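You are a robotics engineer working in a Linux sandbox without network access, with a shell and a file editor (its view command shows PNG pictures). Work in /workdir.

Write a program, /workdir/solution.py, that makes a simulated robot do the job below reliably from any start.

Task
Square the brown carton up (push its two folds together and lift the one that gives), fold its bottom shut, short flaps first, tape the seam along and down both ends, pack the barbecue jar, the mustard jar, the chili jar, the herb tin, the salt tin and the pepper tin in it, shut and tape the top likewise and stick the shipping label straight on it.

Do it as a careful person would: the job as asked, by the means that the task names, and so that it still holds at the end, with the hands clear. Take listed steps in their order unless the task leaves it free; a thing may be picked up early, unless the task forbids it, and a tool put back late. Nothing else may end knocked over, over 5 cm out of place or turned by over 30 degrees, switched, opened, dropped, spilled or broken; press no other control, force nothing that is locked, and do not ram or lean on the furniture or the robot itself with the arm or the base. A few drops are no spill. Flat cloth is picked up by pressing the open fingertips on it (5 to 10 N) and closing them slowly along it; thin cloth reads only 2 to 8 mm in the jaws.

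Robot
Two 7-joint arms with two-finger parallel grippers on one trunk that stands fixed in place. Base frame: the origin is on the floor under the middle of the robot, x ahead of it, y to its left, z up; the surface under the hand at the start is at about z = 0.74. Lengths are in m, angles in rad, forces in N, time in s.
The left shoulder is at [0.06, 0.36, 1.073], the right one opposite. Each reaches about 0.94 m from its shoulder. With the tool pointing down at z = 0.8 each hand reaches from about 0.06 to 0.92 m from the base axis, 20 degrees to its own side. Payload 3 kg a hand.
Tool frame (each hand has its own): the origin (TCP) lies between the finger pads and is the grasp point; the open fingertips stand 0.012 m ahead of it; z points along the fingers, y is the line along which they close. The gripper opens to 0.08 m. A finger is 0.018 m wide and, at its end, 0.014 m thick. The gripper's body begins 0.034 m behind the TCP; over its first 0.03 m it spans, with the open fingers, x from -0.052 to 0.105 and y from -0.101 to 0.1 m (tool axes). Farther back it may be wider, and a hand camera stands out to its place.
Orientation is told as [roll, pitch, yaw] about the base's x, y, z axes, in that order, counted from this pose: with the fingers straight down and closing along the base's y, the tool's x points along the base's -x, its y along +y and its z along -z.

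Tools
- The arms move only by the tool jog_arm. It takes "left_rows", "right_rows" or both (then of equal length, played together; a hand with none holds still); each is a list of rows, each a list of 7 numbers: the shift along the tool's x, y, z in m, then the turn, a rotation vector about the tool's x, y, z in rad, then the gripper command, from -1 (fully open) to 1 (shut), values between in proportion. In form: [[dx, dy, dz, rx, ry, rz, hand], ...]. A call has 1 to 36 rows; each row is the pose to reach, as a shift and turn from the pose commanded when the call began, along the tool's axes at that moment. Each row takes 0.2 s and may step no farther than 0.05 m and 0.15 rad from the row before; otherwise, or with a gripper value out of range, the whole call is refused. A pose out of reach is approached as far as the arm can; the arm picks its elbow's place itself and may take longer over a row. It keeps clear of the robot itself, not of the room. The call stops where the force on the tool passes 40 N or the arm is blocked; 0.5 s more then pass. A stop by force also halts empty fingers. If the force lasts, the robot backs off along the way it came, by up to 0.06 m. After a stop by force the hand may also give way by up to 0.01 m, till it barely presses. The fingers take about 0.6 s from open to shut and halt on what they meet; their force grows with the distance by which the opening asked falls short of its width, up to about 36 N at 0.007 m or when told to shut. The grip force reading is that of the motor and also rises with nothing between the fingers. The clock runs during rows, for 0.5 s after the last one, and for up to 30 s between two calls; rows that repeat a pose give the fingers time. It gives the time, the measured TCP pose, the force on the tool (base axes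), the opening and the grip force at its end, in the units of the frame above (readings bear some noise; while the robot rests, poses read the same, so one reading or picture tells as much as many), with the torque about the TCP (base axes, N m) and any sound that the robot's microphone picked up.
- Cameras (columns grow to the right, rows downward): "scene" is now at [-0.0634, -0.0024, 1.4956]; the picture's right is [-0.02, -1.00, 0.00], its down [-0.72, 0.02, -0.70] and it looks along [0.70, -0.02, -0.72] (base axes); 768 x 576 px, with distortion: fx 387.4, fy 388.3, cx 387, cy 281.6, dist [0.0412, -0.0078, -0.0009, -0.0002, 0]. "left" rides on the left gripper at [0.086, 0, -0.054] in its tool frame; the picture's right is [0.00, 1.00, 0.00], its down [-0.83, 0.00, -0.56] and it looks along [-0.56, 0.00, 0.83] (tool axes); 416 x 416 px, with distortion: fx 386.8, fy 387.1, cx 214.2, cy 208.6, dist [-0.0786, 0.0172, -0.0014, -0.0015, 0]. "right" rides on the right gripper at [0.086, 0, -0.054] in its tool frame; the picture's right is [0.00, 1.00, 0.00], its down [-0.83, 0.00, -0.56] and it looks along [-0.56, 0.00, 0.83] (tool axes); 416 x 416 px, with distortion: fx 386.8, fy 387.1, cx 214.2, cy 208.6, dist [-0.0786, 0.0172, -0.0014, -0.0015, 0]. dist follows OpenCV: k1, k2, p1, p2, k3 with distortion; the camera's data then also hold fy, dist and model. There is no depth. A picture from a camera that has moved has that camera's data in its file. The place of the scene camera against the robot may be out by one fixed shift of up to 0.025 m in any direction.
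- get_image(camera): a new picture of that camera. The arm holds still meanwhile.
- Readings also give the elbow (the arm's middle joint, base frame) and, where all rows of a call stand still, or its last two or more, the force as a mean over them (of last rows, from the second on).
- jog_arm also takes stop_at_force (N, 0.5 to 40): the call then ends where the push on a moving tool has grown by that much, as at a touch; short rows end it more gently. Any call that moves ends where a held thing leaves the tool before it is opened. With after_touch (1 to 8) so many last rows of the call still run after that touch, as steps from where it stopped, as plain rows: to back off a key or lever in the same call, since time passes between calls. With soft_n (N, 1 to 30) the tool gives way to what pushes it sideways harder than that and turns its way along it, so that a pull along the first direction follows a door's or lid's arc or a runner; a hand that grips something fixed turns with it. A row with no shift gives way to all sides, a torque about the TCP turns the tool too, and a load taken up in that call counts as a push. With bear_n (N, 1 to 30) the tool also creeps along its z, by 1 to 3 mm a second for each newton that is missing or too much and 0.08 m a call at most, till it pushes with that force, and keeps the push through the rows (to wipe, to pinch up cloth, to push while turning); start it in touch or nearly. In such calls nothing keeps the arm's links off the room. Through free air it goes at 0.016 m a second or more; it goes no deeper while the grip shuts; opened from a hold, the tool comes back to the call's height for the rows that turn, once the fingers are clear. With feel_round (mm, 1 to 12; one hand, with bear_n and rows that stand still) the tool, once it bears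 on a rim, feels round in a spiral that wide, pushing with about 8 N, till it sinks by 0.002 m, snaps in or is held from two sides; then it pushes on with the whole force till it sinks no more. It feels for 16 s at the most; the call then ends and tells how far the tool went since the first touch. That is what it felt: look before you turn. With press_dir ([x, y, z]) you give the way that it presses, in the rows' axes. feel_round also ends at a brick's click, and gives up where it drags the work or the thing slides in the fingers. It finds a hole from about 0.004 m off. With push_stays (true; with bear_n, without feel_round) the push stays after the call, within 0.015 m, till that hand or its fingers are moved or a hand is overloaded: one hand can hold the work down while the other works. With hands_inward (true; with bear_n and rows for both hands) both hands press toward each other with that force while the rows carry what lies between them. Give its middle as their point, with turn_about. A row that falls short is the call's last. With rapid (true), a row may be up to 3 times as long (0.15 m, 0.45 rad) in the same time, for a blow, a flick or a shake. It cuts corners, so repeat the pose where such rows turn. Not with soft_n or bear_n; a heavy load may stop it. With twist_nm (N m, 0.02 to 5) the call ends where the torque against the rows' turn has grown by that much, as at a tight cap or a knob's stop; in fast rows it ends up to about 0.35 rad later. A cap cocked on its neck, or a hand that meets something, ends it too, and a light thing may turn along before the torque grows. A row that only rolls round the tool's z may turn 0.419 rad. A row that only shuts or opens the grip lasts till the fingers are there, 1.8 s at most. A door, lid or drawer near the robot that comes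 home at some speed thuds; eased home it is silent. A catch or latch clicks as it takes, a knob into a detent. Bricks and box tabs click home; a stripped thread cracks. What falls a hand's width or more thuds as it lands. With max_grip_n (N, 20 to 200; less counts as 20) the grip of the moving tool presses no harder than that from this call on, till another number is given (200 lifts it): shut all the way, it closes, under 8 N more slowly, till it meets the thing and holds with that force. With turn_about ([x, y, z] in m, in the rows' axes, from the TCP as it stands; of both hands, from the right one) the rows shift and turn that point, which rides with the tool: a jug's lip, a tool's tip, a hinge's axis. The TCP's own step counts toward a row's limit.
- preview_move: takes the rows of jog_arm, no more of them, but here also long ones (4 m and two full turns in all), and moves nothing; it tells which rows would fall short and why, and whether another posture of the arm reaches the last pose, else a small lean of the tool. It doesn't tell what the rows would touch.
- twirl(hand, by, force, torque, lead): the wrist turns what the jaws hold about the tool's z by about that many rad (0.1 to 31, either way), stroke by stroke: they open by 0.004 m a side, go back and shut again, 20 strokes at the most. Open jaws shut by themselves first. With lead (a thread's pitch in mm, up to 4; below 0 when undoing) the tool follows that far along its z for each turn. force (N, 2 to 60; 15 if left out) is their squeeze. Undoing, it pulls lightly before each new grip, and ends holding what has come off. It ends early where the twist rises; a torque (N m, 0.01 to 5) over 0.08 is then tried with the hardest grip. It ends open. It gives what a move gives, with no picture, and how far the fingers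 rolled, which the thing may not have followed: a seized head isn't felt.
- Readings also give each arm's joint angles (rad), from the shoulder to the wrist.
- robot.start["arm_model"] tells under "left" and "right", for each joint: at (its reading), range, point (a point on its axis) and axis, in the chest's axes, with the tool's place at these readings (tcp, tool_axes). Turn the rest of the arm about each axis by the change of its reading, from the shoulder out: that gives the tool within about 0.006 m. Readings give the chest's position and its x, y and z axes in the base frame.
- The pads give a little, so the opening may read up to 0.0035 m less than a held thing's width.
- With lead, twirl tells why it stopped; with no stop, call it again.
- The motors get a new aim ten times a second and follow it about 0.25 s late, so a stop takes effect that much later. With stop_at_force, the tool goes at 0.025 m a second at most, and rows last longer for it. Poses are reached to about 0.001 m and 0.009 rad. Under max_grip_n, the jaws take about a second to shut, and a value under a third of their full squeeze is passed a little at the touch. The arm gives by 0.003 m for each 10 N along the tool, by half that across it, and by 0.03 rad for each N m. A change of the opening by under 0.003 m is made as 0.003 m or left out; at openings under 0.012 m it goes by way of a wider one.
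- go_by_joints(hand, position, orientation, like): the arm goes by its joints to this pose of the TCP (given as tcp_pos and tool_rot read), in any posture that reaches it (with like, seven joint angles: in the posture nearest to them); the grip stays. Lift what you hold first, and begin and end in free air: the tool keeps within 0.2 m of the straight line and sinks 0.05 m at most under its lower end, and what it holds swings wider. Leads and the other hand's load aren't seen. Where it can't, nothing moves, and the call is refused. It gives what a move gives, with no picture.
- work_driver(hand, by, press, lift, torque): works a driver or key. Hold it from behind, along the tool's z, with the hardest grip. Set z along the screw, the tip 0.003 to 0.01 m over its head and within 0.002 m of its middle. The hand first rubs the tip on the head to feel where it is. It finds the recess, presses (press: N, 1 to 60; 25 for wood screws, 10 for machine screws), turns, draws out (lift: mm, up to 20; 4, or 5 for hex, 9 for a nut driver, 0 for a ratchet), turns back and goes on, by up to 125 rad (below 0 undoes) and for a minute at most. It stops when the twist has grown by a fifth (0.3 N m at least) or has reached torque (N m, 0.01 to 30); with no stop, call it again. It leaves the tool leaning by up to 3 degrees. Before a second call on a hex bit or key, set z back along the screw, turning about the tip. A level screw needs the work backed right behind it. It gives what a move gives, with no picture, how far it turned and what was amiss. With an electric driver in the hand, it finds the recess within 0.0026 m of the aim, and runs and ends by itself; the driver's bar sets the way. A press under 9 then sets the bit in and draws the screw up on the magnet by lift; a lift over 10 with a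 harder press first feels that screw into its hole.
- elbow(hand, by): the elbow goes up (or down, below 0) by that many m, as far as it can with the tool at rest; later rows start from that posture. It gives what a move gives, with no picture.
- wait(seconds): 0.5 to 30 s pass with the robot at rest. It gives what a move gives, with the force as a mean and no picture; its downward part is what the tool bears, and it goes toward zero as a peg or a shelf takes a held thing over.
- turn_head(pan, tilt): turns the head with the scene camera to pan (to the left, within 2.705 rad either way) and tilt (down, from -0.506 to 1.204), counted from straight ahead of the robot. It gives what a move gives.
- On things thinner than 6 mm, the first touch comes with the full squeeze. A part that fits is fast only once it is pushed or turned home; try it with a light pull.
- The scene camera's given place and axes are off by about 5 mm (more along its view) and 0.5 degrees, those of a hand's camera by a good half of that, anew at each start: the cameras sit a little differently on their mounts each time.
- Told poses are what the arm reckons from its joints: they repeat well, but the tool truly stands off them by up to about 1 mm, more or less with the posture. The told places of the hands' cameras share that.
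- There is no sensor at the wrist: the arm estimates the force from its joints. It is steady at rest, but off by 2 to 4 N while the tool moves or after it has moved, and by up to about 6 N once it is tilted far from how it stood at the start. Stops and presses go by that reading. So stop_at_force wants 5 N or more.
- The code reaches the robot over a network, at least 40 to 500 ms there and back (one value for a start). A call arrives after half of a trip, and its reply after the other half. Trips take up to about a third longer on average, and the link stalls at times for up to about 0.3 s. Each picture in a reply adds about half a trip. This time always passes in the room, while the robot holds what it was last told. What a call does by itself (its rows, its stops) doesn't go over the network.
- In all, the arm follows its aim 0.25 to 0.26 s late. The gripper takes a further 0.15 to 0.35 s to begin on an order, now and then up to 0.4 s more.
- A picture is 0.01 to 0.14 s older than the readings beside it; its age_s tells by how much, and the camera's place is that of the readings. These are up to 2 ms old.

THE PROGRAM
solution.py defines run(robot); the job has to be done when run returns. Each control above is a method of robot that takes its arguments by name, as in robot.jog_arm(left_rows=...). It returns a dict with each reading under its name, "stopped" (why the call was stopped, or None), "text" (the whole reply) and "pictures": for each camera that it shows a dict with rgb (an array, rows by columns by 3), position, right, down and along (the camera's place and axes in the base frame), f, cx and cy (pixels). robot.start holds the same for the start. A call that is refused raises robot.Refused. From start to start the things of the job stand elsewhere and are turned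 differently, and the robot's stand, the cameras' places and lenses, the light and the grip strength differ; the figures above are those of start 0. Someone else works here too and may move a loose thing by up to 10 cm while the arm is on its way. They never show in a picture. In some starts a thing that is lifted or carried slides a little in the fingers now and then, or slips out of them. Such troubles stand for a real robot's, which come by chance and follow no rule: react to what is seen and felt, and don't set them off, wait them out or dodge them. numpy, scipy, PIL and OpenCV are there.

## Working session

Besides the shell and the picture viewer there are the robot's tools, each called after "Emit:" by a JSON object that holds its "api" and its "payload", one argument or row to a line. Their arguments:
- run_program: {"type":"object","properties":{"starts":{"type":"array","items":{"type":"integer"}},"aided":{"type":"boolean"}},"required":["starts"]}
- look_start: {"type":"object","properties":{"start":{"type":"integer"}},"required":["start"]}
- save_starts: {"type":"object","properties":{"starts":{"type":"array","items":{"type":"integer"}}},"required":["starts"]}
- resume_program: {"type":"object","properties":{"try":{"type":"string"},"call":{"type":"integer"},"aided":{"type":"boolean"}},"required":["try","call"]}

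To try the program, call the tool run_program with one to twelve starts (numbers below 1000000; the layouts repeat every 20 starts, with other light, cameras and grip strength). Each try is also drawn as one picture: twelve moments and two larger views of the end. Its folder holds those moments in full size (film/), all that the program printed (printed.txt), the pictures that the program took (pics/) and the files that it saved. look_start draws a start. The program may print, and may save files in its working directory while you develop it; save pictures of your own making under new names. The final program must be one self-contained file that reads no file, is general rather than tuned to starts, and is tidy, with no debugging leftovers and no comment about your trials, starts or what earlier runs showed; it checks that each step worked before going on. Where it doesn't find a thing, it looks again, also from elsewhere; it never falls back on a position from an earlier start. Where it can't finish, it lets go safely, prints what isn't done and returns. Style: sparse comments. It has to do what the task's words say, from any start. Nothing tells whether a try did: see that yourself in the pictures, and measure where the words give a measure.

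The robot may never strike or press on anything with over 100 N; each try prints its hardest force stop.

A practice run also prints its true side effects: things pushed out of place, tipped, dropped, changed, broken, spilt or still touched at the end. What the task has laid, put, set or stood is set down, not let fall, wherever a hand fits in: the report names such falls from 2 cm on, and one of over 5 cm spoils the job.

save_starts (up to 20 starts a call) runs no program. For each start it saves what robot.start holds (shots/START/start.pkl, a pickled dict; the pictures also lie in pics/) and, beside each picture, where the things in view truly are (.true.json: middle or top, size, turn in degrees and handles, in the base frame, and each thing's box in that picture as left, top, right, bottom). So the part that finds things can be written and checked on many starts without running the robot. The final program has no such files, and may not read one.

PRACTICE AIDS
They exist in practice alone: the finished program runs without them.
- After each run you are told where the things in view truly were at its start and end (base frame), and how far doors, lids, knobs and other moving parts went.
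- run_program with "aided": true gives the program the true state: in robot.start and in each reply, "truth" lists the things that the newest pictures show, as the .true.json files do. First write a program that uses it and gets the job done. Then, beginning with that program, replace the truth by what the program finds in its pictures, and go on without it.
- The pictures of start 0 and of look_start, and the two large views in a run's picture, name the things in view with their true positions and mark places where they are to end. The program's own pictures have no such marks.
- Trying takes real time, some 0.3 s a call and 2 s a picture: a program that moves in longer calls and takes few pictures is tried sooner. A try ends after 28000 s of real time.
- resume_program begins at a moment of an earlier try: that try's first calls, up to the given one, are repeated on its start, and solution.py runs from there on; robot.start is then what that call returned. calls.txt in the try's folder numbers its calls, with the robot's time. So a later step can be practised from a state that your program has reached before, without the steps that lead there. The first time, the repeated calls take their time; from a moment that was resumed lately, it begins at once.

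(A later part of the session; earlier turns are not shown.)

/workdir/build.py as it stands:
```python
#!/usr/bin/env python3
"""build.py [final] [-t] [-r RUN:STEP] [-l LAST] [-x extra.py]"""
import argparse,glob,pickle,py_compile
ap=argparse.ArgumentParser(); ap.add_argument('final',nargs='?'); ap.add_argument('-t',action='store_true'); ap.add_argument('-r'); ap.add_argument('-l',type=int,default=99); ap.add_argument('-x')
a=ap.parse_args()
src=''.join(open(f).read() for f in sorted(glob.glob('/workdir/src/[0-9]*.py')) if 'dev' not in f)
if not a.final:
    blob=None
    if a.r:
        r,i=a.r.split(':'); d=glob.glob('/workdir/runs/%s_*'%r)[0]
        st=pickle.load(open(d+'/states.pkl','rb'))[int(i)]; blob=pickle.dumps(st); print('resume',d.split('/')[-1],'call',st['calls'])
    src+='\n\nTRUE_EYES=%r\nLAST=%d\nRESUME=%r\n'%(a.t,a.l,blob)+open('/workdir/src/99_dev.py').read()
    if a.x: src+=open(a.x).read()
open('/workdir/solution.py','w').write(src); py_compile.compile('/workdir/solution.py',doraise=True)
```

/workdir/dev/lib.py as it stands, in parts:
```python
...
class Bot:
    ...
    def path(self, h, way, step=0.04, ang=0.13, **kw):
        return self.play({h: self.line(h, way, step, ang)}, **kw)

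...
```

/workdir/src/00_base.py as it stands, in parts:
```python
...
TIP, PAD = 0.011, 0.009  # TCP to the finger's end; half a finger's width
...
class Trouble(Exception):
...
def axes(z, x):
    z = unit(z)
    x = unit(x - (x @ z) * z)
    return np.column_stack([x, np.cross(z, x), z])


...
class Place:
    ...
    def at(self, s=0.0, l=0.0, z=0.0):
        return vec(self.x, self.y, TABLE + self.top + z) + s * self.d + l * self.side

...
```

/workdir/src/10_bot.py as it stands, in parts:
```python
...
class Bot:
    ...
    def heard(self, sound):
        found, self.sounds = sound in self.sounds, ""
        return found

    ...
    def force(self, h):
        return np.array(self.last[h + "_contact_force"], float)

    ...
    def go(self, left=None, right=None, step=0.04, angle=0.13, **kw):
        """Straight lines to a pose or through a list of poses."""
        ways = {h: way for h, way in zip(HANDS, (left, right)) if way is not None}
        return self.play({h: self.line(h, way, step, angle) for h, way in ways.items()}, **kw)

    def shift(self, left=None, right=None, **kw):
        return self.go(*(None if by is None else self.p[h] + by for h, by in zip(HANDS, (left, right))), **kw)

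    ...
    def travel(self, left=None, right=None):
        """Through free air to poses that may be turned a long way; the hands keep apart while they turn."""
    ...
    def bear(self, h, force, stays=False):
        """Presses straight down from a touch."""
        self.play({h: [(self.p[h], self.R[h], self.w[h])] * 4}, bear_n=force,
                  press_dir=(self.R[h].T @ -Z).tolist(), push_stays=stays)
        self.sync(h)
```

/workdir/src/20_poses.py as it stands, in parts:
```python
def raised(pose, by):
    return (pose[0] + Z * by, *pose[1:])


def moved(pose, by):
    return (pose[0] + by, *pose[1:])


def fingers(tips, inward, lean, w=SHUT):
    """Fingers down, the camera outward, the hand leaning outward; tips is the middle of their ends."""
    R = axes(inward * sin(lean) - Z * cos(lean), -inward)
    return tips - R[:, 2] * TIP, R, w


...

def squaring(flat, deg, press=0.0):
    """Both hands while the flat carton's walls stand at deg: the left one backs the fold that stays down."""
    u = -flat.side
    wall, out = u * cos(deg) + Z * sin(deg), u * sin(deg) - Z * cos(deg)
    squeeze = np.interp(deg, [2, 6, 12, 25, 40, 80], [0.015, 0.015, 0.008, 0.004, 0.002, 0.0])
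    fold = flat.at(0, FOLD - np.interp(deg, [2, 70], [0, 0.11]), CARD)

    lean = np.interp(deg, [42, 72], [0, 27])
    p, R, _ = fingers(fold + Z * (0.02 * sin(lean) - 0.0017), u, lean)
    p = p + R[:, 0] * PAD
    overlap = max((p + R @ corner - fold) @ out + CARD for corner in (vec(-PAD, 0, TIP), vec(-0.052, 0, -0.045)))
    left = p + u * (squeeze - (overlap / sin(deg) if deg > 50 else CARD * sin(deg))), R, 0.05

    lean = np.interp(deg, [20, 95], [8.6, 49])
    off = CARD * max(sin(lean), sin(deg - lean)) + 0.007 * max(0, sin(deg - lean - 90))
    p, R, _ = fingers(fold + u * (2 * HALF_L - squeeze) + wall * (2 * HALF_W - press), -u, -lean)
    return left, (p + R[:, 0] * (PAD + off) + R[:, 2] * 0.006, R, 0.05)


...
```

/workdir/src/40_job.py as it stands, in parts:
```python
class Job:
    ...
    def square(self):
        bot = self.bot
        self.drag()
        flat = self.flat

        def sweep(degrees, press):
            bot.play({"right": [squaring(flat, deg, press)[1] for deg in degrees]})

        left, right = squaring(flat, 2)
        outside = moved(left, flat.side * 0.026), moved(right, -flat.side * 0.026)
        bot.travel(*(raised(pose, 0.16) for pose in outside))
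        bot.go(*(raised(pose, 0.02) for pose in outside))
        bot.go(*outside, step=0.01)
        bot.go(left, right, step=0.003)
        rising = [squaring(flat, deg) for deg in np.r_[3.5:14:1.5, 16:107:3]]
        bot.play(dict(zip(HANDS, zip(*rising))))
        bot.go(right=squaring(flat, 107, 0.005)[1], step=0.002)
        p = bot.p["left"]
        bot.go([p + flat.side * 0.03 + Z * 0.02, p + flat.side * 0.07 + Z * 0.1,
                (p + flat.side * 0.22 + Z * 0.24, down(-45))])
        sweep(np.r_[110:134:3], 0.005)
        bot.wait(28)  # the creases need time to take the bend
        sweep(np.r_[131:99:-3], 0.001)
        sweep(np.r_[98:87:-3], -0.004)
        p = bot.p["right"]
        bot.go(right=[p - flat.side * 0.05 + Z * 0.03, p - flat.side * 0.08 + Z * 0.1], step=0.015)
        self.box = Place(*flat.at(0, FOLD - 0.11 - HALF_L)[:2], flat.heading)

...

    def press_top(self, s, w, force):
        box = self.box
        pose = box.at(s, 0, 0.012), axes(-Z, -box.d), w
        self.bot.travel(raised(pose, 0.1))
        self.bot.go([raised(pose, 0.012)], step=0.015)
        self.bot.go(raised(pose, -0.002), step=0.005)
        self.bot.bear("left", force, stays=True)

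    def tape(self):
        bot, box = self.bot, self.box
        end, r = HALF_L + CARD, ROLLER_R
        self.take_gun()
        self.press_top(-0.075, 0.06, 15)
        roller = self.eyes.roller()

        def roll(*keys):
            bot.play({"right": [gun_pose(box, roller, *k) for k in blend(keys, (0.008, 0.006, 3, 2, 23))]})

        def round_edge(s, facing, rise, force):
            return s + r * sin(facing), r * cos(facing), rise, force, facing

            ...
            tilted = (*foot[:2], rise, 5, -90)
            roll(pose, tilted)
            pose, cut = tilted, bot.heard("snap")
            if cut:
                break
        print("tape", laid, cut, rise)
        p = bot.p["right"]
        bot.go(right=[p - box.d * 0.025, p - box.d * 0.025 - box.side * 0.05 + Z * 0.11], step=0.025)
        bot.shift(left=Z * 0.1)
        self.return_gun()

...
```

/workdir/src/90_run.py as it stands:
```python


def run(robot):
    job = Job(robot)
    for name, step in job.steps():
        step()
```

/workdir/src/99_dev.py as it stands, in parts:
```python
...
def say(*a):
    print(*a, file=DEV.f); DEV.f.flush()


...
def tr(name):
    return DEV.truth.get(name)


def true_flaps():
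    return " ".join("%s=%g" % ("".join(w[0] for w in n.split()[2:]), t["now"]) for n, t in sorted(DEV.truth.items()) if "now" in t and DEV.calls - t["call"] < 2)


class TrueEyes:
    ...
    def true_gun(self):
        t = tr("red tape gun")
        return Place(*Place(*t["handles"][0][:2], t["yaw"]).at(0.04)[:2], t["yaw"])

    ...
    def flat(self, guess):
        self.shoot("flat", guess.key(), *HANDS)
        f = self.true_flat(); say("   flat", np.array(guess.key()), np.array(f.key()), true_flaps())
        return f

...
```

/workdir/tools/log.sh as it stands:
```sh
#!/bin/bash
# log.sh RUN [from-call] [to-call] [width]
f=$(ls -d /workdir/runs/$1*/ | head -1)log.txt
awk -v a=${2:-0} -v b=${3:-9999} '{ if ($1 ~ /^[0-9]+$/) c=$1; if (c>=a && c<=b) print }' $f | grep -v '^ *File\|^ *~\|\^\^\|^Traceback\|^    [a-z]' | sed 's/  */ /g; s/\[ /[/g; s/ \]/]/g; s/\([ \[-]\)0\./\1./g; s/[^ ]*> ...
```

```bash
cd /workdir; tools/log.sh 042_start4 140 170 250; echo; tools/log.sh 042_start11 68 72 250
```

```text
 141 298.5 take_gun:744 | r [.563 -.382 .98] F[0 1 0] w0.0600 q[-.2 -. .1 2.3 . .8 -.2]
 142 299.3 take_gun:744 | r [.565 -.381 .981] F[0 1 1] w0.0600 q[-.2 -. .1 2.3 . .8 -.2]
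 gun [.534 -.387 10.] [.534 -.387 10.]
 144 301.1 take_gun:746 | r [.535 -.387 .809] F[0 0 1] w0.0600 q[-.1 .3 .1 2.5 -.1 .4 -.2]
 145 303.3 take_gun:747 | r [.535 -.387 .769] F[-1 0 1] w0.0600 q[-.1 .4 .1 2.4 -.1 .3 -.2]
 146 304.9 take_gun:748 | r [.535 -.387 .769] F[-2 0 4] w0.0219 q[-.1 .4 .1 2.4 -.1 .3 -.2]
 147 307.5 take_gun:751 | r [.535 -.387 1.059] F[1 -1 -4] w0.0219 q[-.2 -.2 .1 2.3 . 1. -.2]
 148 310.5 press_top:764 | l [.496 -.06 1.041] F[0 0 1] w0.0600 q[.3 .2 .5 1.9 -.1 1.1 1.2]
 149 311.3 press_top:764 | l [.496 -.06 1.041] F[-1 0 -1] w0.0600 q[.3 .2 .5 1.9 -.1 1.1 1.2]
 150 313.1 press_top:765 | l [.497 -.062 .957] F[1 -2 7] w0.0597 q[.3 .3 .5 2. -.2 .9 1.3]
 151 314.3 press_top:766 | l [.497 -.062 .947] F[-1 -2 15] w0.0594 q[.3 .3 .4 2. -.2 .8 1.3]
 152 315.7 press_top:767 | l [.497 -.062 .946] F[-1 -2 14] w0.0594 q[.3 .3 .4 2. -.2 .8 1.3]
 held gun [-.053 .017 .001]
 154 319.6 tape:786 | r [.718 -.361 1.156] F[1 1 -7] w0.0219 q[-.4 .9 .2 .9 1.2 2.2 1.2]
 155 322.2 tape:786 | r [.717 .031 1.155] F[1 -2 -7] w0.0219 q[.1 .8 .3 1.1 1.3 1.6 1.2]
 156 324.0 tape:787 | r [.726 .034 1.068] F[1 -2 -8] w0.0219 q[.1 1. .3 1. 1.3 1.6 1.1]
 157 325.4 tape:788 | r [.711 .027 1.067] F[6 0 -9] w0.0225 q[.1 .9 .3 1.2 1.3 1.6 1.1]
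 158 328.0 tape:790 | r [.712 .027 1.124] F[4 2 -6] w0.0225 q[. .8 .3 1.1 1.3 1.6 1.2]
 159 330.2 tape:792 | r [.653 .003 1.134] F[8 4 -9] w0.0243 q[-. .6 .3 1.5 1.4 1.6 .9]
 160 332.2 tape:794 | l [.421 .124 1.021] F[-1 -1 -1] w0.0600 q[.2 -.3 .4 2.5 .1 .9 .9]
 161 337.8 tape:795 | r [.357 -.118 1.092] F[3 -1 -4] w0.0219 q[-.2 -.2 .3 2.6 1.4 1.8 -.2]
 162 338.8 press_top:764 | l [.421 .185 1.022] F[-1 -1 0] w0.0600 q[.2 -.4 .3 2.6 .1 .9 .7]
 163 340.4 press_top:764 | l [.611 .186 1.036] F[-1 1 1] w0.0750 q[.1 .1 .2 2. -.1 1. .7]
 164 342.0 press_top:764 | l [.612 -.014 1.043] F[0 0 1] w0.0750 q[.3 .4 .3 1.6 -.1 1.1 1.1]
 165 343.8 press_top:765 | l [.616 -.007 .972] F[2 13 32] w0.0768 q[.3 .5 .3 1.7 -.2 1. 1.1]
 166 344.9 press_top:766 | l [.619 -.006 .975] F[0 3 8] w0.0753 q[.4 .5 .3 1.7 -.2 1.1 1.1] >> stopped in row 3 (left hand): the force on the tool passed its limit at 45 N (the readings are from after the stop); the commanded pose is now the measured
<run_path>.Trouble: a move fell short (stopped in row 3 (left hand): the force on the tool passed its limit at 45 N (the readings are from after the stop); the commanded pose is now the measured one)


 68 125.5 square:604 | l [.458 .131 .913] F[0 0 -1] w0.0499 q[.7 . -.1 2.5 . .6 -1.1] | r [.459 -.317 .915] F[0 1 0] w0.0499 q[-. -.1 .2 2.7 -.2 .6 -1.3]
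 69 127.3 square:605 | l [.458 .131 .773] F[0 -1 -1] w0.0499 q[.6 .4 -.1 2.5 .1 .2 -1.1] | r [.458 -.318 .775] F[0 0 2] w0.0499 q[-. .3 .1 2.6 -.7 .3 -.8]
 70 128.8 square:606 | l [.458 .131 .753] F[1 0 0] w0.0499 q[.6 .5 -. 2.5 .1 .2 -1.1] | r [.459 -.318 .756] F[0 0 2] w0.0499 q[. .4 . 2.6 -.8 .2 -.8]
 71 131.9 square:607 | l [.459 .12 .753] F[0 2 2] w0.0499 q[.6 .5 -.1 2.5 .1 .2 -1.1] | r [.458 -.307 .756] F[0 -3 2] w0.0499 q[.1 .4 . 2.6 -.8 .2 -.7] >> stopped in row 9 (left hand): the force on the tool passed its limit at 41 N (the readings are 
<run_path>.Trouble: a move fell short (stopped in row 9 (left hand): the force on the tool passed its limit at 41 N (the readings are from after the stop); the commanded pose is now the measured one)
```

View /workdir/runs/042_start4/film.png

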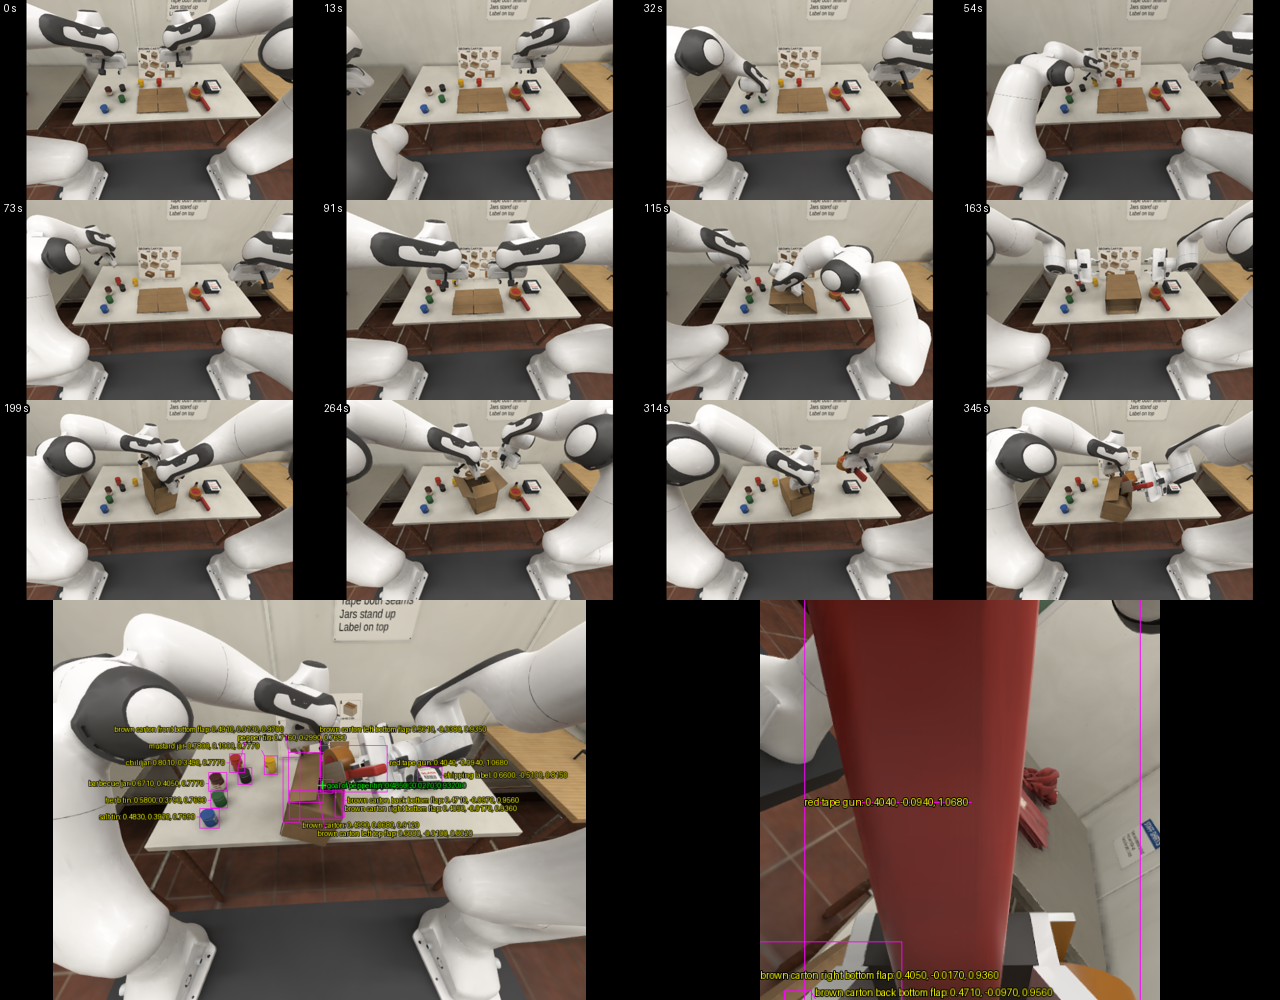

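```bash
cd /workdir; cat dev/e16.py | head -70; ls runs | sed -n '28,36p' | tr '\n' ' '
```

```text
def run(robot):
    b = Bot(robot); b.w = {"left": 0.05, "right": 0.0}
    C = vec(0.549, -0.001, 0.9297)
    d = turn(Z, np.radians(36)) @ X; side = np.cross(Z, d)
    RL = axes(-Z, x=-d)
    P = C - d * 0.06 + Z * 0.012
    travel(b, left=(P + Z * 0.1, RL, 0.05))
    b.move("left", P + Z * 0.005, step=0.015); b.move("left", P - Z * 0.004, step=0.003); b.show("press", ["left"]); b.state("press")
    E = C + d * 0.1237
    def g(s, z, phi): return (*gun_pose(E + d * s + Z * z, phi, side), 0.0)
    travel(b, right=g(0.05, 0.05, 90)); b.show("over", ["right"]); b.state("over", also=["red tape gun"])
    b.path("right", [g(0.03, -0.055, 95)]); b.show("beside", ["right"]); b.state("beside", also=["red tape gun"])
    b.path("right", [g(0.0, -0.055, 95)], step=0.005); b.show("touch"); b.state("touch", also=["red tape gun"])
    b.path("right", [g(0.0, -0.005, 95)], step=0.005); b.show("up"); b.state("up")
    b.path("right", [g(-0.002, 0.004, 90), g(-0.01, 0.006, 80), g(-0.04, 0.004, 75)], step=0.004, ang=0.05); b.show("top"); b.state("top", also=["red tape gun"])
    quiet()
029_start4 030_start4 031_start4 032_start4 033_start4 034_start4 035_start4 036_start4 037_start4 
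```

```bash
cd /workdir; tools/log.sh 042_start0 133 200 200 | grep -v "^ *1[0-9]* [0-9.]* \(take_gun\|find_box\)" | head -60
```

```text
 133 293.7 fold_long:712 | r [.58 -.029 .95] F[-4 -1 5] w0.0000 q[-.1 .4 .5 2. .7 .9 -2.]
 134 296.2 fold_long:713 | l [.501 .188 .952] F[0 1 0] w0.0000 q[.1 -.1 .2 2.6 .6 .5 -1.4]
 135 302.5 fold_long:714 | l [.552 .048 .949] F[-1 3 5] w0.0000 q[.3 .2 .3 2.3 1.4 .4 -1.9]
 136 308.1 fold_long:715 | l [.552 .048 .949] F[-1 3 4] w0.0000 q[.3 .2 .3 2.3 1.4 .4 -1.9] | r [.58 -.029 .949] F[-2 -1 4] w0.0000 q[-.1 .4 .5 2. .7 .9 -2.]
 137 311.2 fold_long:716 | l [.539 .085 .991] F[0 1 -1] w0.0000 q[.2 . .3 2.4 1.3 .5 -1.8] | r [.593 -.066 .992] F[-1 -1 -3] w0.0000 q[-.1 .3 .5 2. .7 1. -2.]
 box [.566 .01 20.] [.565 .01 20.] z .921 tilt 90 bbf=38.6 bw=91 fbf=36.6 lbf=87.2 lw=89 rbf=87.4 rw=89
=== 5 tape the bottom (after call 143)
 gun [.521 -.328 .] [.521 -.328 .]
 151 333.2 press_top:764 | l [.494 -.016 1.042] F[1 1 0] w0.0597 q[.1 .1 .6 2. -.1 1. 1.1]
 152 334.7 press_top:764 | l [.495 -.016 1.042] F[0 1 -1] w0.0597 q[.4 .1 .3 2. -. 1. 1.1]
 153 335.6 press_top:764 | l [.495 -.016 1.042] F[1 1 -1] w0.0597 q[.4 .1 .3 2. -. 1. 1.1]
 154 337.5 press_top:765 | l [.495 -.016 .956] F[0 0 8] w0.0595 q[.5 .2 .2 2.1 -.1 .8 1.1]
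 155 338.8 press_top:766 | l [.496 -.017 .948] F[-2 -2 16] w0.0590 q[.5 .2 .2 2.1 -.1 .8 1.1]
 156 340.3 press_top:767 | l [.496 -.017 .948] F[0 -2 16] w0.0592 q[.5 .2 .2 2.1 -.1 .8 1.1]
 held gun [-.054 .017 -.001]
 158 344.4 tape:786 | r [.72 -.316 1.154] F[-2 -1 -6] w0.0220 q[-.4 .8 .3 1.1 1.2 2.1 1.1]
 159 347.1 tape:786 | r [.72 .066 1.153] F[-4 -1 -7] w0.0220 q[.1 .9 .4 1. 1.2 1.5 1.2]
 160 348.7 tape:787 | r [.728 .07 1.065] F[-2 -1 -7] w0.0220 q[.1 1. .4 1. 1.2 1.5 1.2]
 161 350.2 tape:788 | r [.714 .063 1.066] F[3 3 -7] w0.0222 q[.1 1. .4 1.1 1.2 1.4 1.1]
 162 352.9 tape:790 | r [.713 .063 1.121] F[1 0 -8] w0.0222 q[. .9 .5 1.1 1.2 1.4 1.2]
 163 355.1 tape:792 | r [.654 .042 1.133] F[4 1 -5] w0.0240 q[-. .6 .5 1.5 1.3 1.4 .9]
 164 357.2 tape:794 | l [.427 .172 1.023] F[1 0 0] w0.0597 q[.4 -.4 .1 2.6 . .9 .8]
 165 362.9 tape:795 | r [.353 -.067 1.092] F[-2 0 -5] w0.0220 q[-.2 -.2 .4 2.7 1.5 1.7 -.1]
 166 363.9 press_top:764 | l [.427 .234 1.024] F[0 0 0] w0.0597 q[.3 -.4 -. 2.6 -. .9 .7]
 167 366.4 press_top:764 | l [.611 .233 1.037] F[2 0 0] w0.0747 q[.3 .1 -.1 2. -. 1. .6]
 168 369.0 press_top:764 | l [.613 .029 1.04] F[-1 1 0] w0.0747 q[.5 .3 .1 1.7 -. 1.1 .9]
 169 370.8 press_top:765 | l [.613 .028 .952] F[-1 1 0] w0.0747 q[.5 .4 .1 1.8 -. .9 .9]
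 170 372.2 press_top:766 | l [.613 .028 .938] F[1 0 0] w0.0747 q[.5 .4 .1 1.8 -. .9 .9]
 171 373.7 press_top:767 | l [.613 .028 .914] F[1 0 -2] w0.0747 q[.5 .5 .1 1.8 -.1 .8 .9]
 172 376.0 tape:798 | r [.296 -.088 1.049] F[-2 0 1] w0.0220 q[-.2 -.3 .4 2.8 1.5 1.8 -.6] >> the left forearm leant on something, up to 6 N
 173 378.6 tape:800 | r [.291 -.09 .987] F[-3 -2 -5] w0.0220 q[-.2 -.1 .4 2.8 1.5 1.6 -.8]
 174 380.9 tape:805 | r [.341 -.072 1.039] F[-4 -1 -8] w0.0220 q[-.2 -.1 .4 2.7 1.5 1.7 -.2]
 175 382.0 tape:805 | r [.358 -.065 1.05] F[-4 0 -5] w0.0220 q[-.2 -.1 .4 2.6 1.5 1.7 -.1]
 176 383.0 tape:805 | r [.373 -.06 1.057] F[-5 0 -6] w0.0220 q[-.2 -.1 .4 2.6 1.5 1.7 .]
 177 384.1 tape:805 | r [.389 -.054 1.062] F[-3 0 -8] w0.0220 q[-.2 -.1 .4 2.6 1.5 1.6 .2]
 178 386.0 tape:811 | r [.383 -.109 1.173] F[-2 -2 -7] w0.0222 q[-.3 -.3 .3 2.6 1.5 1.9 .4] >> the left forearm leant on something, up to 7 N
 179 388.0 tape:812 | l [.612 .028 .998] F[0 1 0] w0.0747 q[.5 .4 .1 1.8 -. 1. .9]
 180 389.6 return_gun:755 | r [.384 -.272 1.174] F[-3 1 -5] w0.0222 q[-.4 -.2 .1 2.5 1.1 2.1 .3]
 181 393.2 return_gun:755 | r [.519 -.329 1.032] F[-1 1 -6] w0.0220 q[-.4 -.2 .4 2.4 .1 1. -.]
 182 394.2 return_gun:755 | r [.521 -.328 1.03] F[-1 0 -6] w0.0220 q[-.4 -.2 .4 2.4 .1 .9 -.]
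 183 396.3 return_gun:756 | r [.521 -.328 .788] F[0 0 -4] w0.0220 q[-.3 .4 .3 2.5 -.3 .3 .3]
 184 397.7 return_gun:757 | r [.521 -.328 .769] F[-1 -1 -1] w0.0220 q[-.2 .4 .2 2.5 -.4 .2 .4]
 185 399.7 return_gun:758 | r [.521 -.329 .769] F[0 0 -1] w0.0600 q[-.2 .4 .2 2.5 -.4 .2 .4]
 186 401.8 return_gun:759 | r [.521 -.328 1.016] F[0 2 -2] w0.0600 q[-.3 -.2 .4 2.4 .1 .9 -.]
=== 6 turn the carton upright (after call 186)
 box [.565 .01 20.] [.221 .012 105.] z .88 tilt 116 fbf=35.5 ftf=-.6 lbf=85.9
 192 415.3 turn_over:637 | l [.101 .16 1.047] F[-4 1 -2] w0.0698 q[2.1 -.5 .1 2.9 -.7 1.9 -3.6] | r [.341 -.136 1.045] F[1 -1 2] w0.0700 q[-.2 .4 .7 1.9 .2 2.2 -2.7]
 193 417.1 turn_over:637 | r [.339 -.138 1.046] F[2 -1 3] w0.0700 q[.3 .3 .2 1.9 .3 2.2 -2.9]
 194 417.9 turn_over:637 | l [.102 .131 1.048] F[-3 0 -2] w0.0698 q[2.1 -.4 . 2.8 -.8 1.9 -3.6] | r [.34 -.101 1.046] F[1 -1 1] w0.0700 q[.3 .4 .2 1.9 .3 2.2 -2.8] >> left hand out of reach, approache
 HALF_W + CARD, (180, 0), .2, .07)
<run_path>.Trouble: a move fell short (out of reach)
```

```bash
cd /workdir; cut -c1-220 runs/030_start4/printed.txt | head -40; grep -n "def gun_pose" -A8 dev/*.py | head -14; sed -n 1,30p dev/e17.py | cut -c1-200
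```

```text
== press t=509.0 stopped: None
   l [ 0.501 -0.035  0.941] e [1 1 3] r0.01 F [ 1.8 -0.4  8.6] T [-0.08, 0.14, 0.08] w 0.0489 gf 0.1 q [ 0.5  0.3  0.3  2.  -0.1  0.8  1.4]
   > stops so far: 4, the hardest at 45 N
## press t=509.0 backW=92.2; bbf=89.2; brown carton [0.499, 0.068, 0.876] y-143.0 t90; fbf=89.3; inside [0.551, -0.001, 0.921] y-143.0 tNone; lbf=89.7; rbf=89.7; rightW=87.8; rtf=-0.4
== over t=513.0 stopped: out of reach
   r [0.685 0.043 1.159] e [0 0 0] r0.00 F [ 1.5  0.5 -6.6] T [-0.15, 0.17, -0.07] w 0.0219 gf 33.8 q [0.2 1.1 0.3 0.4 0.9 1.9 1.3]
   > right hand out of reach, approached as far as the arm can: row 13 (row 13: the arm is stretched; short by 0.01 m and 0.052 rad)
   > stops so far: 4, the hardest at 45 N
## over t=513.0 backW=92.2; bbf=89.8; brown carton [0.499, 0.069, 0.876] y-143.0 t90; fbf=89.9; inside [0.551, -0.001, 0.921] y-143.0 tNone; lbf=89.7; rbf=89.7; red tape gun [0.721, 0.045, 1.112] y-19.0 t69; rightW=87.8;
== beside t=514.4 stopped: out of reach
   r [0.686 0.049 1.149] e [0 0 0] r0.00 F [ 0.9 -1.6 -7.6] T [0.02, 0.21, -0.28] w 0.0219 gf 33.9 q [0.2 1.1 0.3 0.5 0.9 1.9 1.3]
   > right hand out of reach, approached as far as the arm can: row 1 (row 1: the arm is stretched; short by 0.02 m and 0.087 rad)
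   > stops so far: 4, the hardest at 45 N
## beside t=514.4 backW=92.2; bbf=89.7; brown carton [0.499, 0.068, 0.876] y-143.0 t90; fbf=89.8; inside [0.551, -0.001, 0.921] y-143.0 tNone; lbf=89.7; rbf=89.7; red tape gun [0.72, 0.05, 1.102] y-21.0 t70; rightW=87.8;
== touch t=519.3 stopped: out of reach
   l [ 0.5   -0.035  0.941] e [0 1 3] r0.00 F [-0.5 -1.2  7.5] T [-0.04, 0.23, -0.03] w 0.0492 gf 0.1 q [ 0.5  0.3  0.3  2.  -0.1  0.8  1.4]
   r [0.689 0.098 1.069] e [0 0 0] r0.00 F [ 4.9 -0.1 -6.6] T [0.33, -0.51, -0.46] w 0.0222 gf 33.7 q [0.1 1.5 1.4 0.5 0.1 1.6 1.6]
   > right hand out of reach, approached as far as the arm can: row 21 (row 21: the arm is stretched; short by 0.005 m and 0.017 rad)
   > heard: rip
   > stops so far: 4, the hardest at 45 N
## touch t=519.3 backW=92.2; bbf=89.7; brown carton [0.498, 0.068, 0.876] y-143.0 t90; fbf=89.8; ftf=1.8; inside [0.55, -0.001, 0.921] y-143.0 tNone; lbf=89.7; rbf=89.7; red tape gun [0.703, 0.105, 1.012] y-135.0 t90; ri
== up t=521.5 stopped: out of reach
   l [ 0.5   -0.036  0.941] e [0 1 3] r0.00 F [-0.7 -1.5  7.3] T [-0.08, 0.25, 0.0] w 0.0492 gf 0.1 q [ 0.5  0.3  0.3  2.  -0.1  0.8  1.4]
   r [0.689 0.1   1.096] e [0 0 0] r0.00 F [ 5.5  1.4 -7.6] T [0.43, -0.75, -0.3] w 0.0225 gf 33.8 q [0.1 1.5 1.5 0.5 0.1 1.6 1.7]
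   > right hand out of reach, approached as far as the arm can: row 7 (row 7: the arm is stretched; short by 0.005 m and 0.0 rad)
   > heard: rip
   > stops so far: 4, the hardest at 45 N
## up t=521.5 backW=92.2; bbf=89.7; brown carton [0.498, 0.068, 0.876] y-143.0 t90; fbf=89.8; ftf=1.7; inside [0.55, -0.002, 0.921] y-143.0 tNone; lbf=89.7; rbf=89.7; rightW=87.8; rtf=-0.4
== top t=528.6 stopped: None
   l [ 0.5   -0.036  0.94 ] e [0 0 3] r0.00 F [-0.9 -0.6  6.9] T [-0.09, 0.31, -0.02] w 0.0495 gf 0.0 q [ 0.5  0.3  0.3  2.  -0.1  0.8  1.4]
   r [0.604 0.04  1.137] e [2 2 8] r0.01 F [4.9 0.1 5.2] T [0.45, -0.68, -0.29] w 0.0243 gf 33.8 q [-0.5  1.4  1.6  1.5  0.1  1.2  1.3]
   > heard: rip, rip
   > stops so far: 4, the hardest at 45 N
## top t=528.6 backW=92.2; bbf=90.3; brown carton [0.497, 0.067, 0.876] y-143.0 t90; fbf=90.3; inside [0.55, -0.002, 0.921] y-143.0 tNone; lbf=90; rbf=90; red tape gun [0.635, 0.061, 1.09] y37.0 t90; rightW=87.8; rtf=-0.






dev/gun.py:7:def gun_pose(roller, phi, zdir=Y):
dev/gun.py-8-    R = gunR(phi, zdir)
dev/gun.py-9-    return np.asarray(roller, float) - R @ ROLLER, R

def run(robot):
    b = Bot(robot); b.w = {"left": 0.05, "right": 0.0}
    C = vec(0.548, -0.003, 0.9297)
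    d = turn(Z, np.radians(36)) @ X; side = np.cross(Z, d)
    E = C + d * 0.1237; N = C - d * 0.1237
    def g(s, z, phi, E=E): return (*gun_pose(E + d * s + Z * z, phi, side), 0.0)
    b.p["right"], b.R["right"] = g(-0.04, 0.004, 75)[:2]
    b.sync("right")
    b.move("left", b.p["left"] + Z * 0.07 + side * 0.04, step=0.02); b.state("lifted")
    p, R, _ = tip_pose(C + side * 0.058 + d * 0.02, -side, 35)
    travel(b, left=(p + Z * 0.05 + side * 0.03, R, 0.0)); b.picture("left"); b.path("left", [(p + Z * 0.01,)]); b.move("left", p - Z * 0.007, step=0.004); b.show("side")
    b.path("right", [g(-0.12, 0.006, 60)], step=0.01); b.show("mid"); b.state("mid", also=["red tape gun"])
    b.path("right", [g(0.01, 0.006, 35, N)], step=0.01); b.show("end"); b.state("end", also=["red tape gun"])
    b.path("right", [g(-0.004, 0.004, 25, N), g(-0.008, -0.005, 15, N), g(-0.008, -0.055, 10, N)], step=0.004, ang=0.05); b.show("down"); b.state("down", also=["red tape gun"])
    for phi in (25, 35, 45, 52):
        b.path("right", [g(-0.008, -0.055, phi, N)], ang=0.05); b.show("cut %d" % phi, ["right"]); b.picture("scene")
    b.path("right", [g(-0.05, -0.055, 45, N)], step=0.01); b.show("off", ["right"]); b.state("off")
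    quiet()
```

```bash
cd /workdir; cat > tools/ed.py <<'E'
def sub(f,a,b):
    f='/workdir/src/'+{'B':'10_bot.py','P':'20_poses.py','J':'40_job.py','C':'00_base.py','E':'30_eyes.py','D':'99_dev.py','R':'90_run.py'}.get(f,f)
    s=open(f).read(); assert s.count(a)==1,(f,a,s.count(a)); open(f,'w').write(s.replace(a,b))
def span(f,a,b,new):
    f='/workdir/src/'+{'B':'10_bot.py','P':'20_poses.py','J':'40_job.py','C':'00_base.py','E':'30_eyes.py','D':'99_dev.py','R':'90_run.py'}.get(f,f)
    s=open(f).read(); assert s.count(a)==1,(f,a,s.count(a)); i=s.index(a); j=s.index(b,i+len(a)) if b else len(s); open(f,'w').write(s[:i]+new+s[j:])
E
python3 - <<'E'
import sys; sys.path.insert(0,'tools'); from ed import *
sub('P','def squaring(flat, deg, press=0.0):','def squaring(flat, deg, press=0.0, firm=1.0):')
sub('P','squeeze = np.interp(deg, [2, 6, 12, 25, 40, 80], [0.015,','squeeze = firm * np.interp(deg, [2, 6, 12, 25, 40, 80], [0.015,')
sub('J','''        left, right = squaring(flat, 2)
        outside = moved(left, flat.side * 0.026), moved(right, -flat.side * 0.026)
''','''        left, right = squaring(flat, 2, firm=0.7)
        outside = moved(left, flat.side * 0.022), moved(right, -flat.side * 0.022)
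''')
sub('J','''        rising = [squaring(flat, deg) for deg in np.r_[3.5:14:1.5, 16:107:3]]
''','''        squeeze = (bot.force("left") - bot.force("right")) @ flat.side / 2
        if squeeze < 12:
            raise Trouble("the hands didn't meet the carton's folds")
        firm = min(0.7 + (33 - squeeze) / 40, 1.2)
        rising = [squaring(flat, deg, firm=firm) for deg in np.r_[2, 2, 2, 3.5:14:1.5, 16:107:3]]
''')
span('J','    def press_top(','    def tape(self)','''    def press_seam(self):
        """Two fingers bring both long flaps down, and then close in on the seam for a better lever."""
        pose = self.box.at(-0.075, 0, TIP), axes(-Z, -self.box.d)
        self.bot.travel((*raised(pose, 0.1), 0.066))
        self.bot.go([raised(pose, 0.022)] + [(None, None, 0.03)] * 3, step=0.015)
        self.bot.go(raised(pose, -0.003), step=0.005)
        self.bot.bear("left", 18, stays=True)

    def hold_box(self):
        """Beside the seam, out of the gun's way."""
        bot, box = self.bot, self.box
        pose = fingers(box.at(0, 0.06, 0.005), -box.side, 35, 0.075)
        bot.go([bot.p["left"] + Z * 0.03, moved(pose, Z * 0.06 + box.side * 0.05), raised(pose, 0.008)])
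        bot.go(raised(pose, -0.003), step=0.004)
        bot.bear("left", 20, stays=True)

''')
sub('J','self.press_top(-0.075, 0.06, 15)','self.press_seam()')
sub('J','''        p = bot.p["left"]
        bot.go([p + Z * 0.03, p + Z * 0.08 + box.side * 0.2])
        roll(over, before_edge)
        laid.append(bot.heard("rip"))
        self.press_top(0.05, 0.075, 20)
''','''        self.hold_box()
        roll(over, before_edge)
        laid.append(bot.heard("rip"))
''')
sub('J','bot.shift(left=Z * 0.1)','bot.shift(left=Z * 0.1 + box.side * 0.05)')
sub('D','''        t = tr("red tape gun")
        say("   held gun"''','''        t = tr("red tape gun"); say("   ", true_flaps())
        say("   held gun"''')
E
./build.py -t -r 042_start0:5
```

```text
Traceback (most recent call last):
  File "/workdir/./build.py", line 10, in <module>
    r,i=a.r.split(':'); d=glob.glob('/workdir/runs/%s_*'%r)[0]
                          ~~~~~~~~~~~~~~~~~~~~~~~~~~~~~~~~~^^^
IndexError: list index out of range
```

```bash
cd /workdir; sed -i "s#glob.glob('/workdir/runs/%s_\*'%r)\[0\]#sorted(glob.glob('/workdir/runs/%s*'%r))[0]#" build.py; ./build.py -t
```

```text
(no output)
```

Emit:
{"api": "run_program", "payload": {
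  "starts": [11,0],
  "aided": true
}}

```text
start 11: the program ran to its end; ended at 134 s after 75 calls; force stops 2, the hardest at 40 N; side effects: mo carton back is still touched; mo carton left is still touched; picture: runs/043_start11/film.png
truly, at the start (base frame, m): barbecue jar middle [0.346, 0.262, 0.777], turned 147.0 degrees; brown carton inside top [0.375, -0.048, 0.828], turned -75.0 degrees; mustard jar middle [0.427, 0.173, 0.777], turned 6.0 degrees; chili jar middle [0.569, 0.246, 0.777], turned 2.0 degrees; herb tin middle [0.301, 0.145, 0.769], turned 83.0 degrees; salt tin middle [0.552, 0.141, 0.769], turned -26.0 degrees; pepper tin middle [0.481, 0.309, 0.769], turned 132.0 degrees; shipping label middle [0.437, -0.573, 0.815], turned -99.0 degrees; brown carton back top flap middle [0.551, -0.178, 0.752], turned to 0.0 degrees (shut 90.0, open 0.0); brown carton back wall middle [0.461, -0.202, 0.752], turned to 178.0 degrees (shut 90.0, open 0.0); brown carton back bottom flap middle [0.37, -0.225, 0.752], turned to 0.0 degrees (shut 90.0, open 0.0); leaflet middle [0.781, -0.097, 0.873], turned -81.0 degrees; brown carton front top flap middle [0.509, -0.014, 0.742], turned to 0.0 degrees (shut 90.0, open 0.0); brown carton left top flap middle [0.496, 0.019, 0.749], turned to 0.0 degrees (shut 90.0, open 0.0); brown carton left wall middle [0.409, -0.003, 0.749], turned to 2.0 degrees (shut 90.0, open 0.0); brown carton front bottom flap middle [0.327, -0.061, 0.742], turned to 0.0 degrees (shut 90.0, open 0.0)
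truly, at the end (base frame, m): brown carton middle [0.46, -0.027, 0.747], turned -90.0 degrees; barbecue jar middle [0.346, 0.262, 0.777], turned 147.0 degrees; brown carton inside top [0.415, -0.023, 0.834], turned -90.0 degrees; mustard jar middle [0.409, 0.38, 0.777], turned 6.0 degrees; herb tin middle [0.51, 0.409, 0.769], turned 81.0 degrees; pepper tin middle [0.481, 0.309, 0.769], turned 132.0 degrees; shipping label middle [0.437, -0.573, 0.815], turned -99.0 degrees; brown carton left wall middle [0.46, 0.01, 0.762], turned to 9.0 degrees (shut 90.0, open 0.0); brown carton right wall middle [0.459, -0.231, 0.769], turned to 9.0 degrees (shut 90.0, open 0.0); brown carton left bottom flap middle [0.37, 0.01, 0.762], turned to 0.0 degrees (shut 90.0, open 0.0); brown carton back wall middle [0.459, -0.193, 0.784], turned to 171.0 degrees (shut 90.0, open 0.0); brown carton left top flap middle [0.55, 0.01, 0.762], turned to 0.0 degrees (shut 90.0, open 0.0); brown carton right top flap middle [0.549, -0.231, 0.769], turned to -0.0 degrees (shut 90.0, open 0.0); brown carton right bottom flap middle [0.369, -0.23, 0.769], turned to -0.0 degrees (shut 90.0, open 0.0); brown carton front bottom flap middle [0.366, -0.027, 0.747], turned to 0.1 degrees (shut 90.0, open 0.0); brown carton back top flap middle [0.553, -0.194, 0.784], turned to 0.0 degrees (shut 90.0, open 0.0)
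truly, parts that move: brown carton back top flap turns from 90 (shut) to 0 (open) degrees: 0 at the start, 0 to 0 on the way, 0 at the end; brown carton back wall turns from 90 (shut) to 0 (open) degrees: 178 at the start, 171 to 178 on the way, 171 at the end; brown carton back bottom flap turns from 90 (shut) to 0 (open) degrees: 0 at the start, 0 to 0 on the way, 0 at the end; brown carton front top flap turns from 90 (shut) to 0 (open) degrees: 0 at the start, 0 to 0 on the way, 0 at the end; brown carton left top flap turns from 90 (shut) to 0 (open) degrees: 0 at the start, 0 to 0 on the way, 0 at the end; brown carton left wall turns from 90 (shut) to 0 (open) degrees: 2 at the start, 2 to 9 on the way, 9 at the end; brown carton front bottom flap turns from 90 (shut) to 0 (open) degrees: 0 at the start, 0 to 0.1 on the way, 0.1 at the end; brown carton left bottom flap turns from 90 (shut) to 0 (open) degrees: 0 at the start, 0 to 0 on the way, 0 at the end
FAILED in square the carton up Trouble('a move fell short (stopped in row 13 (left hand): the force on the tool passed its limit at 40 N (the readings are from after the stop); the commanded pose is now the measured one)')

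start 0: the program ran to its end; ended at 356 s after 165 calls; force stops 1, the hardest at 40 N; side effects: mo carton back bottom is still touched; mo carton front bottom is still touched; mo gun is still touched; picture: runs/043_start0/film.png
truly, at the start (base frame, m): brown carton middle [0.512, 0.084, 0.742], turned -61.0 degrees; barbecue jar middle [0.465, 0.264, 0.777], turned 22.0 degrees; brown carton inside top [0.473, 0.062, 0.828], turned -61.0 degrees; mustard jar middle [0.435, 0.365, 0.777], turned 168.0 degrees; chili jar middle [0.551, 0.35, 0.777], turned -133.0 degrees; herb tin middle [0.716, 0.383, 0.769], turned 56.0 degrees; salt tin middle [0.562, 0.464, 0.769], turned 70.0 degrees; pepper tin middle [0.732, 0.114, 0.769], turned 121.0 degrees; shipping label middle [0.65, -0.486, 0.815], turned -91.0 degrees; brown carton back bottom flap middle [0.511, -0.11, 0.752], turned to 0.0 degrees (shut 90.0, open 0.0); brown carton left wall middle [0.496, 0.115, 0.749], turned to 2.0 degrees (shut 90.0, open 0.0); brown carton back wall middle [0.594, -0.065, 0.752], turned to 178.0 degrees (shut 90.0, open 0.0); brown carton left top flap middle [0.575, 0.158, 0.749], turned to 0.0 degrees (shut 90.0, open 0.0); brown carton left bottom flap middle [0.417, 0.072, 0.749], turned to 0.0 degrees (shut 90.0, open 0.0); red tape gun middle [0.575, -0.31, 0.769], turned 0.0 degrees; brown carton back top flap middle [0.676, -0.021, 0.752], turned to 0.0 degrees (shut 90.0, open 0.0)
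truly, at the end (base frame, m): barbecue jar middle [0.732, 0.281, 0.777], turned 18.0 degrees; brown carton inside top [0.609, 0.102, 0.921], turned 158.0 degrees; mustard jar middle [0.435, 0.365, 0.777], turned 168.0 degrees; chili jar middle [0.459, 0.47, 0.777], turned -137.0 degrees; herb tin middle [0.716, 0.383, 0.769], turned 56.0 degrees; salt tin middle [0.562, 0.464, 0.769], turned 70.0 degrees; shipping label middle [0.65, -0.486, 0.815], turned -91.0 degrees; brown carton back bottom flap middle [0.586, 0.053, 0.955], turned to 49.5 degrees (shut 90.0, open 0.0); brown carton right bottom flap middle [0.535, 0.131, 0.925], turned to 88.0 degrees (shut 90.0, open 0.0); red tape gun middle [0.688, 0.051, 1.083], turned 30.0 degrees; brown carton front bottom flap middle [0.631, 0.154, 0.958], turned to 44.0 degrees (shut 90.0, open 0.0); brown carton back wall middle [0.574, 0.022, 0.876], turned to 91.0 degrees (shut 90.0, open 0.0); brown carton right wall middle [0.495, 0.148, 0.876], turned to 89.0 degrees (shut 90.0, open 0.0); brown carton left bottom flap middle [0.681, 0.073, 0.92], turned to 93.8 degrees (shut 90.0, open 0.0); brown carton right top flap middle [0.495, 0.148, 0.787], turned to 0.0 degrees (shut 90.0, open 0.0); brown carton left wall middle [0.721, 0.056, 0.876], turned to 89.0 degrees (shut 90.0, open 0.0)
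truly, parts that move: brown carton back bottom flap turns from 90 (shut) to 0 (open) degrees: 0 at the start, -109.5 to 83.7 on the way, 49.5 at the end; brown carton left wall turns from 90 (shut) to 0 (open) degrees: 2 at the start, 2 to 132.6 on the way, 89 at the end; brown carton back wall turns from 90 (shut) to 0 (open) degrees: 178 at the start, 47.4 to 178 on the way, 91 at the end; brown carton left top flap turns from 90 (shut) to 0 (open) degrees: 0 at the start, 0 to 0 on the way, -0 at the end; brown carton left bottom flap turns from 90 (shut) to 0 (open) degrees: 0 at the start, -0.3 to 108.2 on the way, 93.8 at the end; brown carton back top flap turns from 90 (shut) to 0 (open) degrees: 0 at the start, -0.2 to 1 on the way, 1 at the end; brown carton front bottom flap turns from 90 (shut) to 0 (open) degrees: 0 at the start, -110.6 to 83.9 on the way, 44 at the end; brown carton right bottom flap turns from 90 (shut) to 0 (open) degrees: -0 at the start, -0.3 to 108.8 on the way, 88 at the end
FAILED in tape the bottom Trouble('a move fell short (stopped in row 16 (left hand): the force on the tool passed its limit at 40 N (the readings are from after the stop); the commanded pose is now the measured one)')
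```

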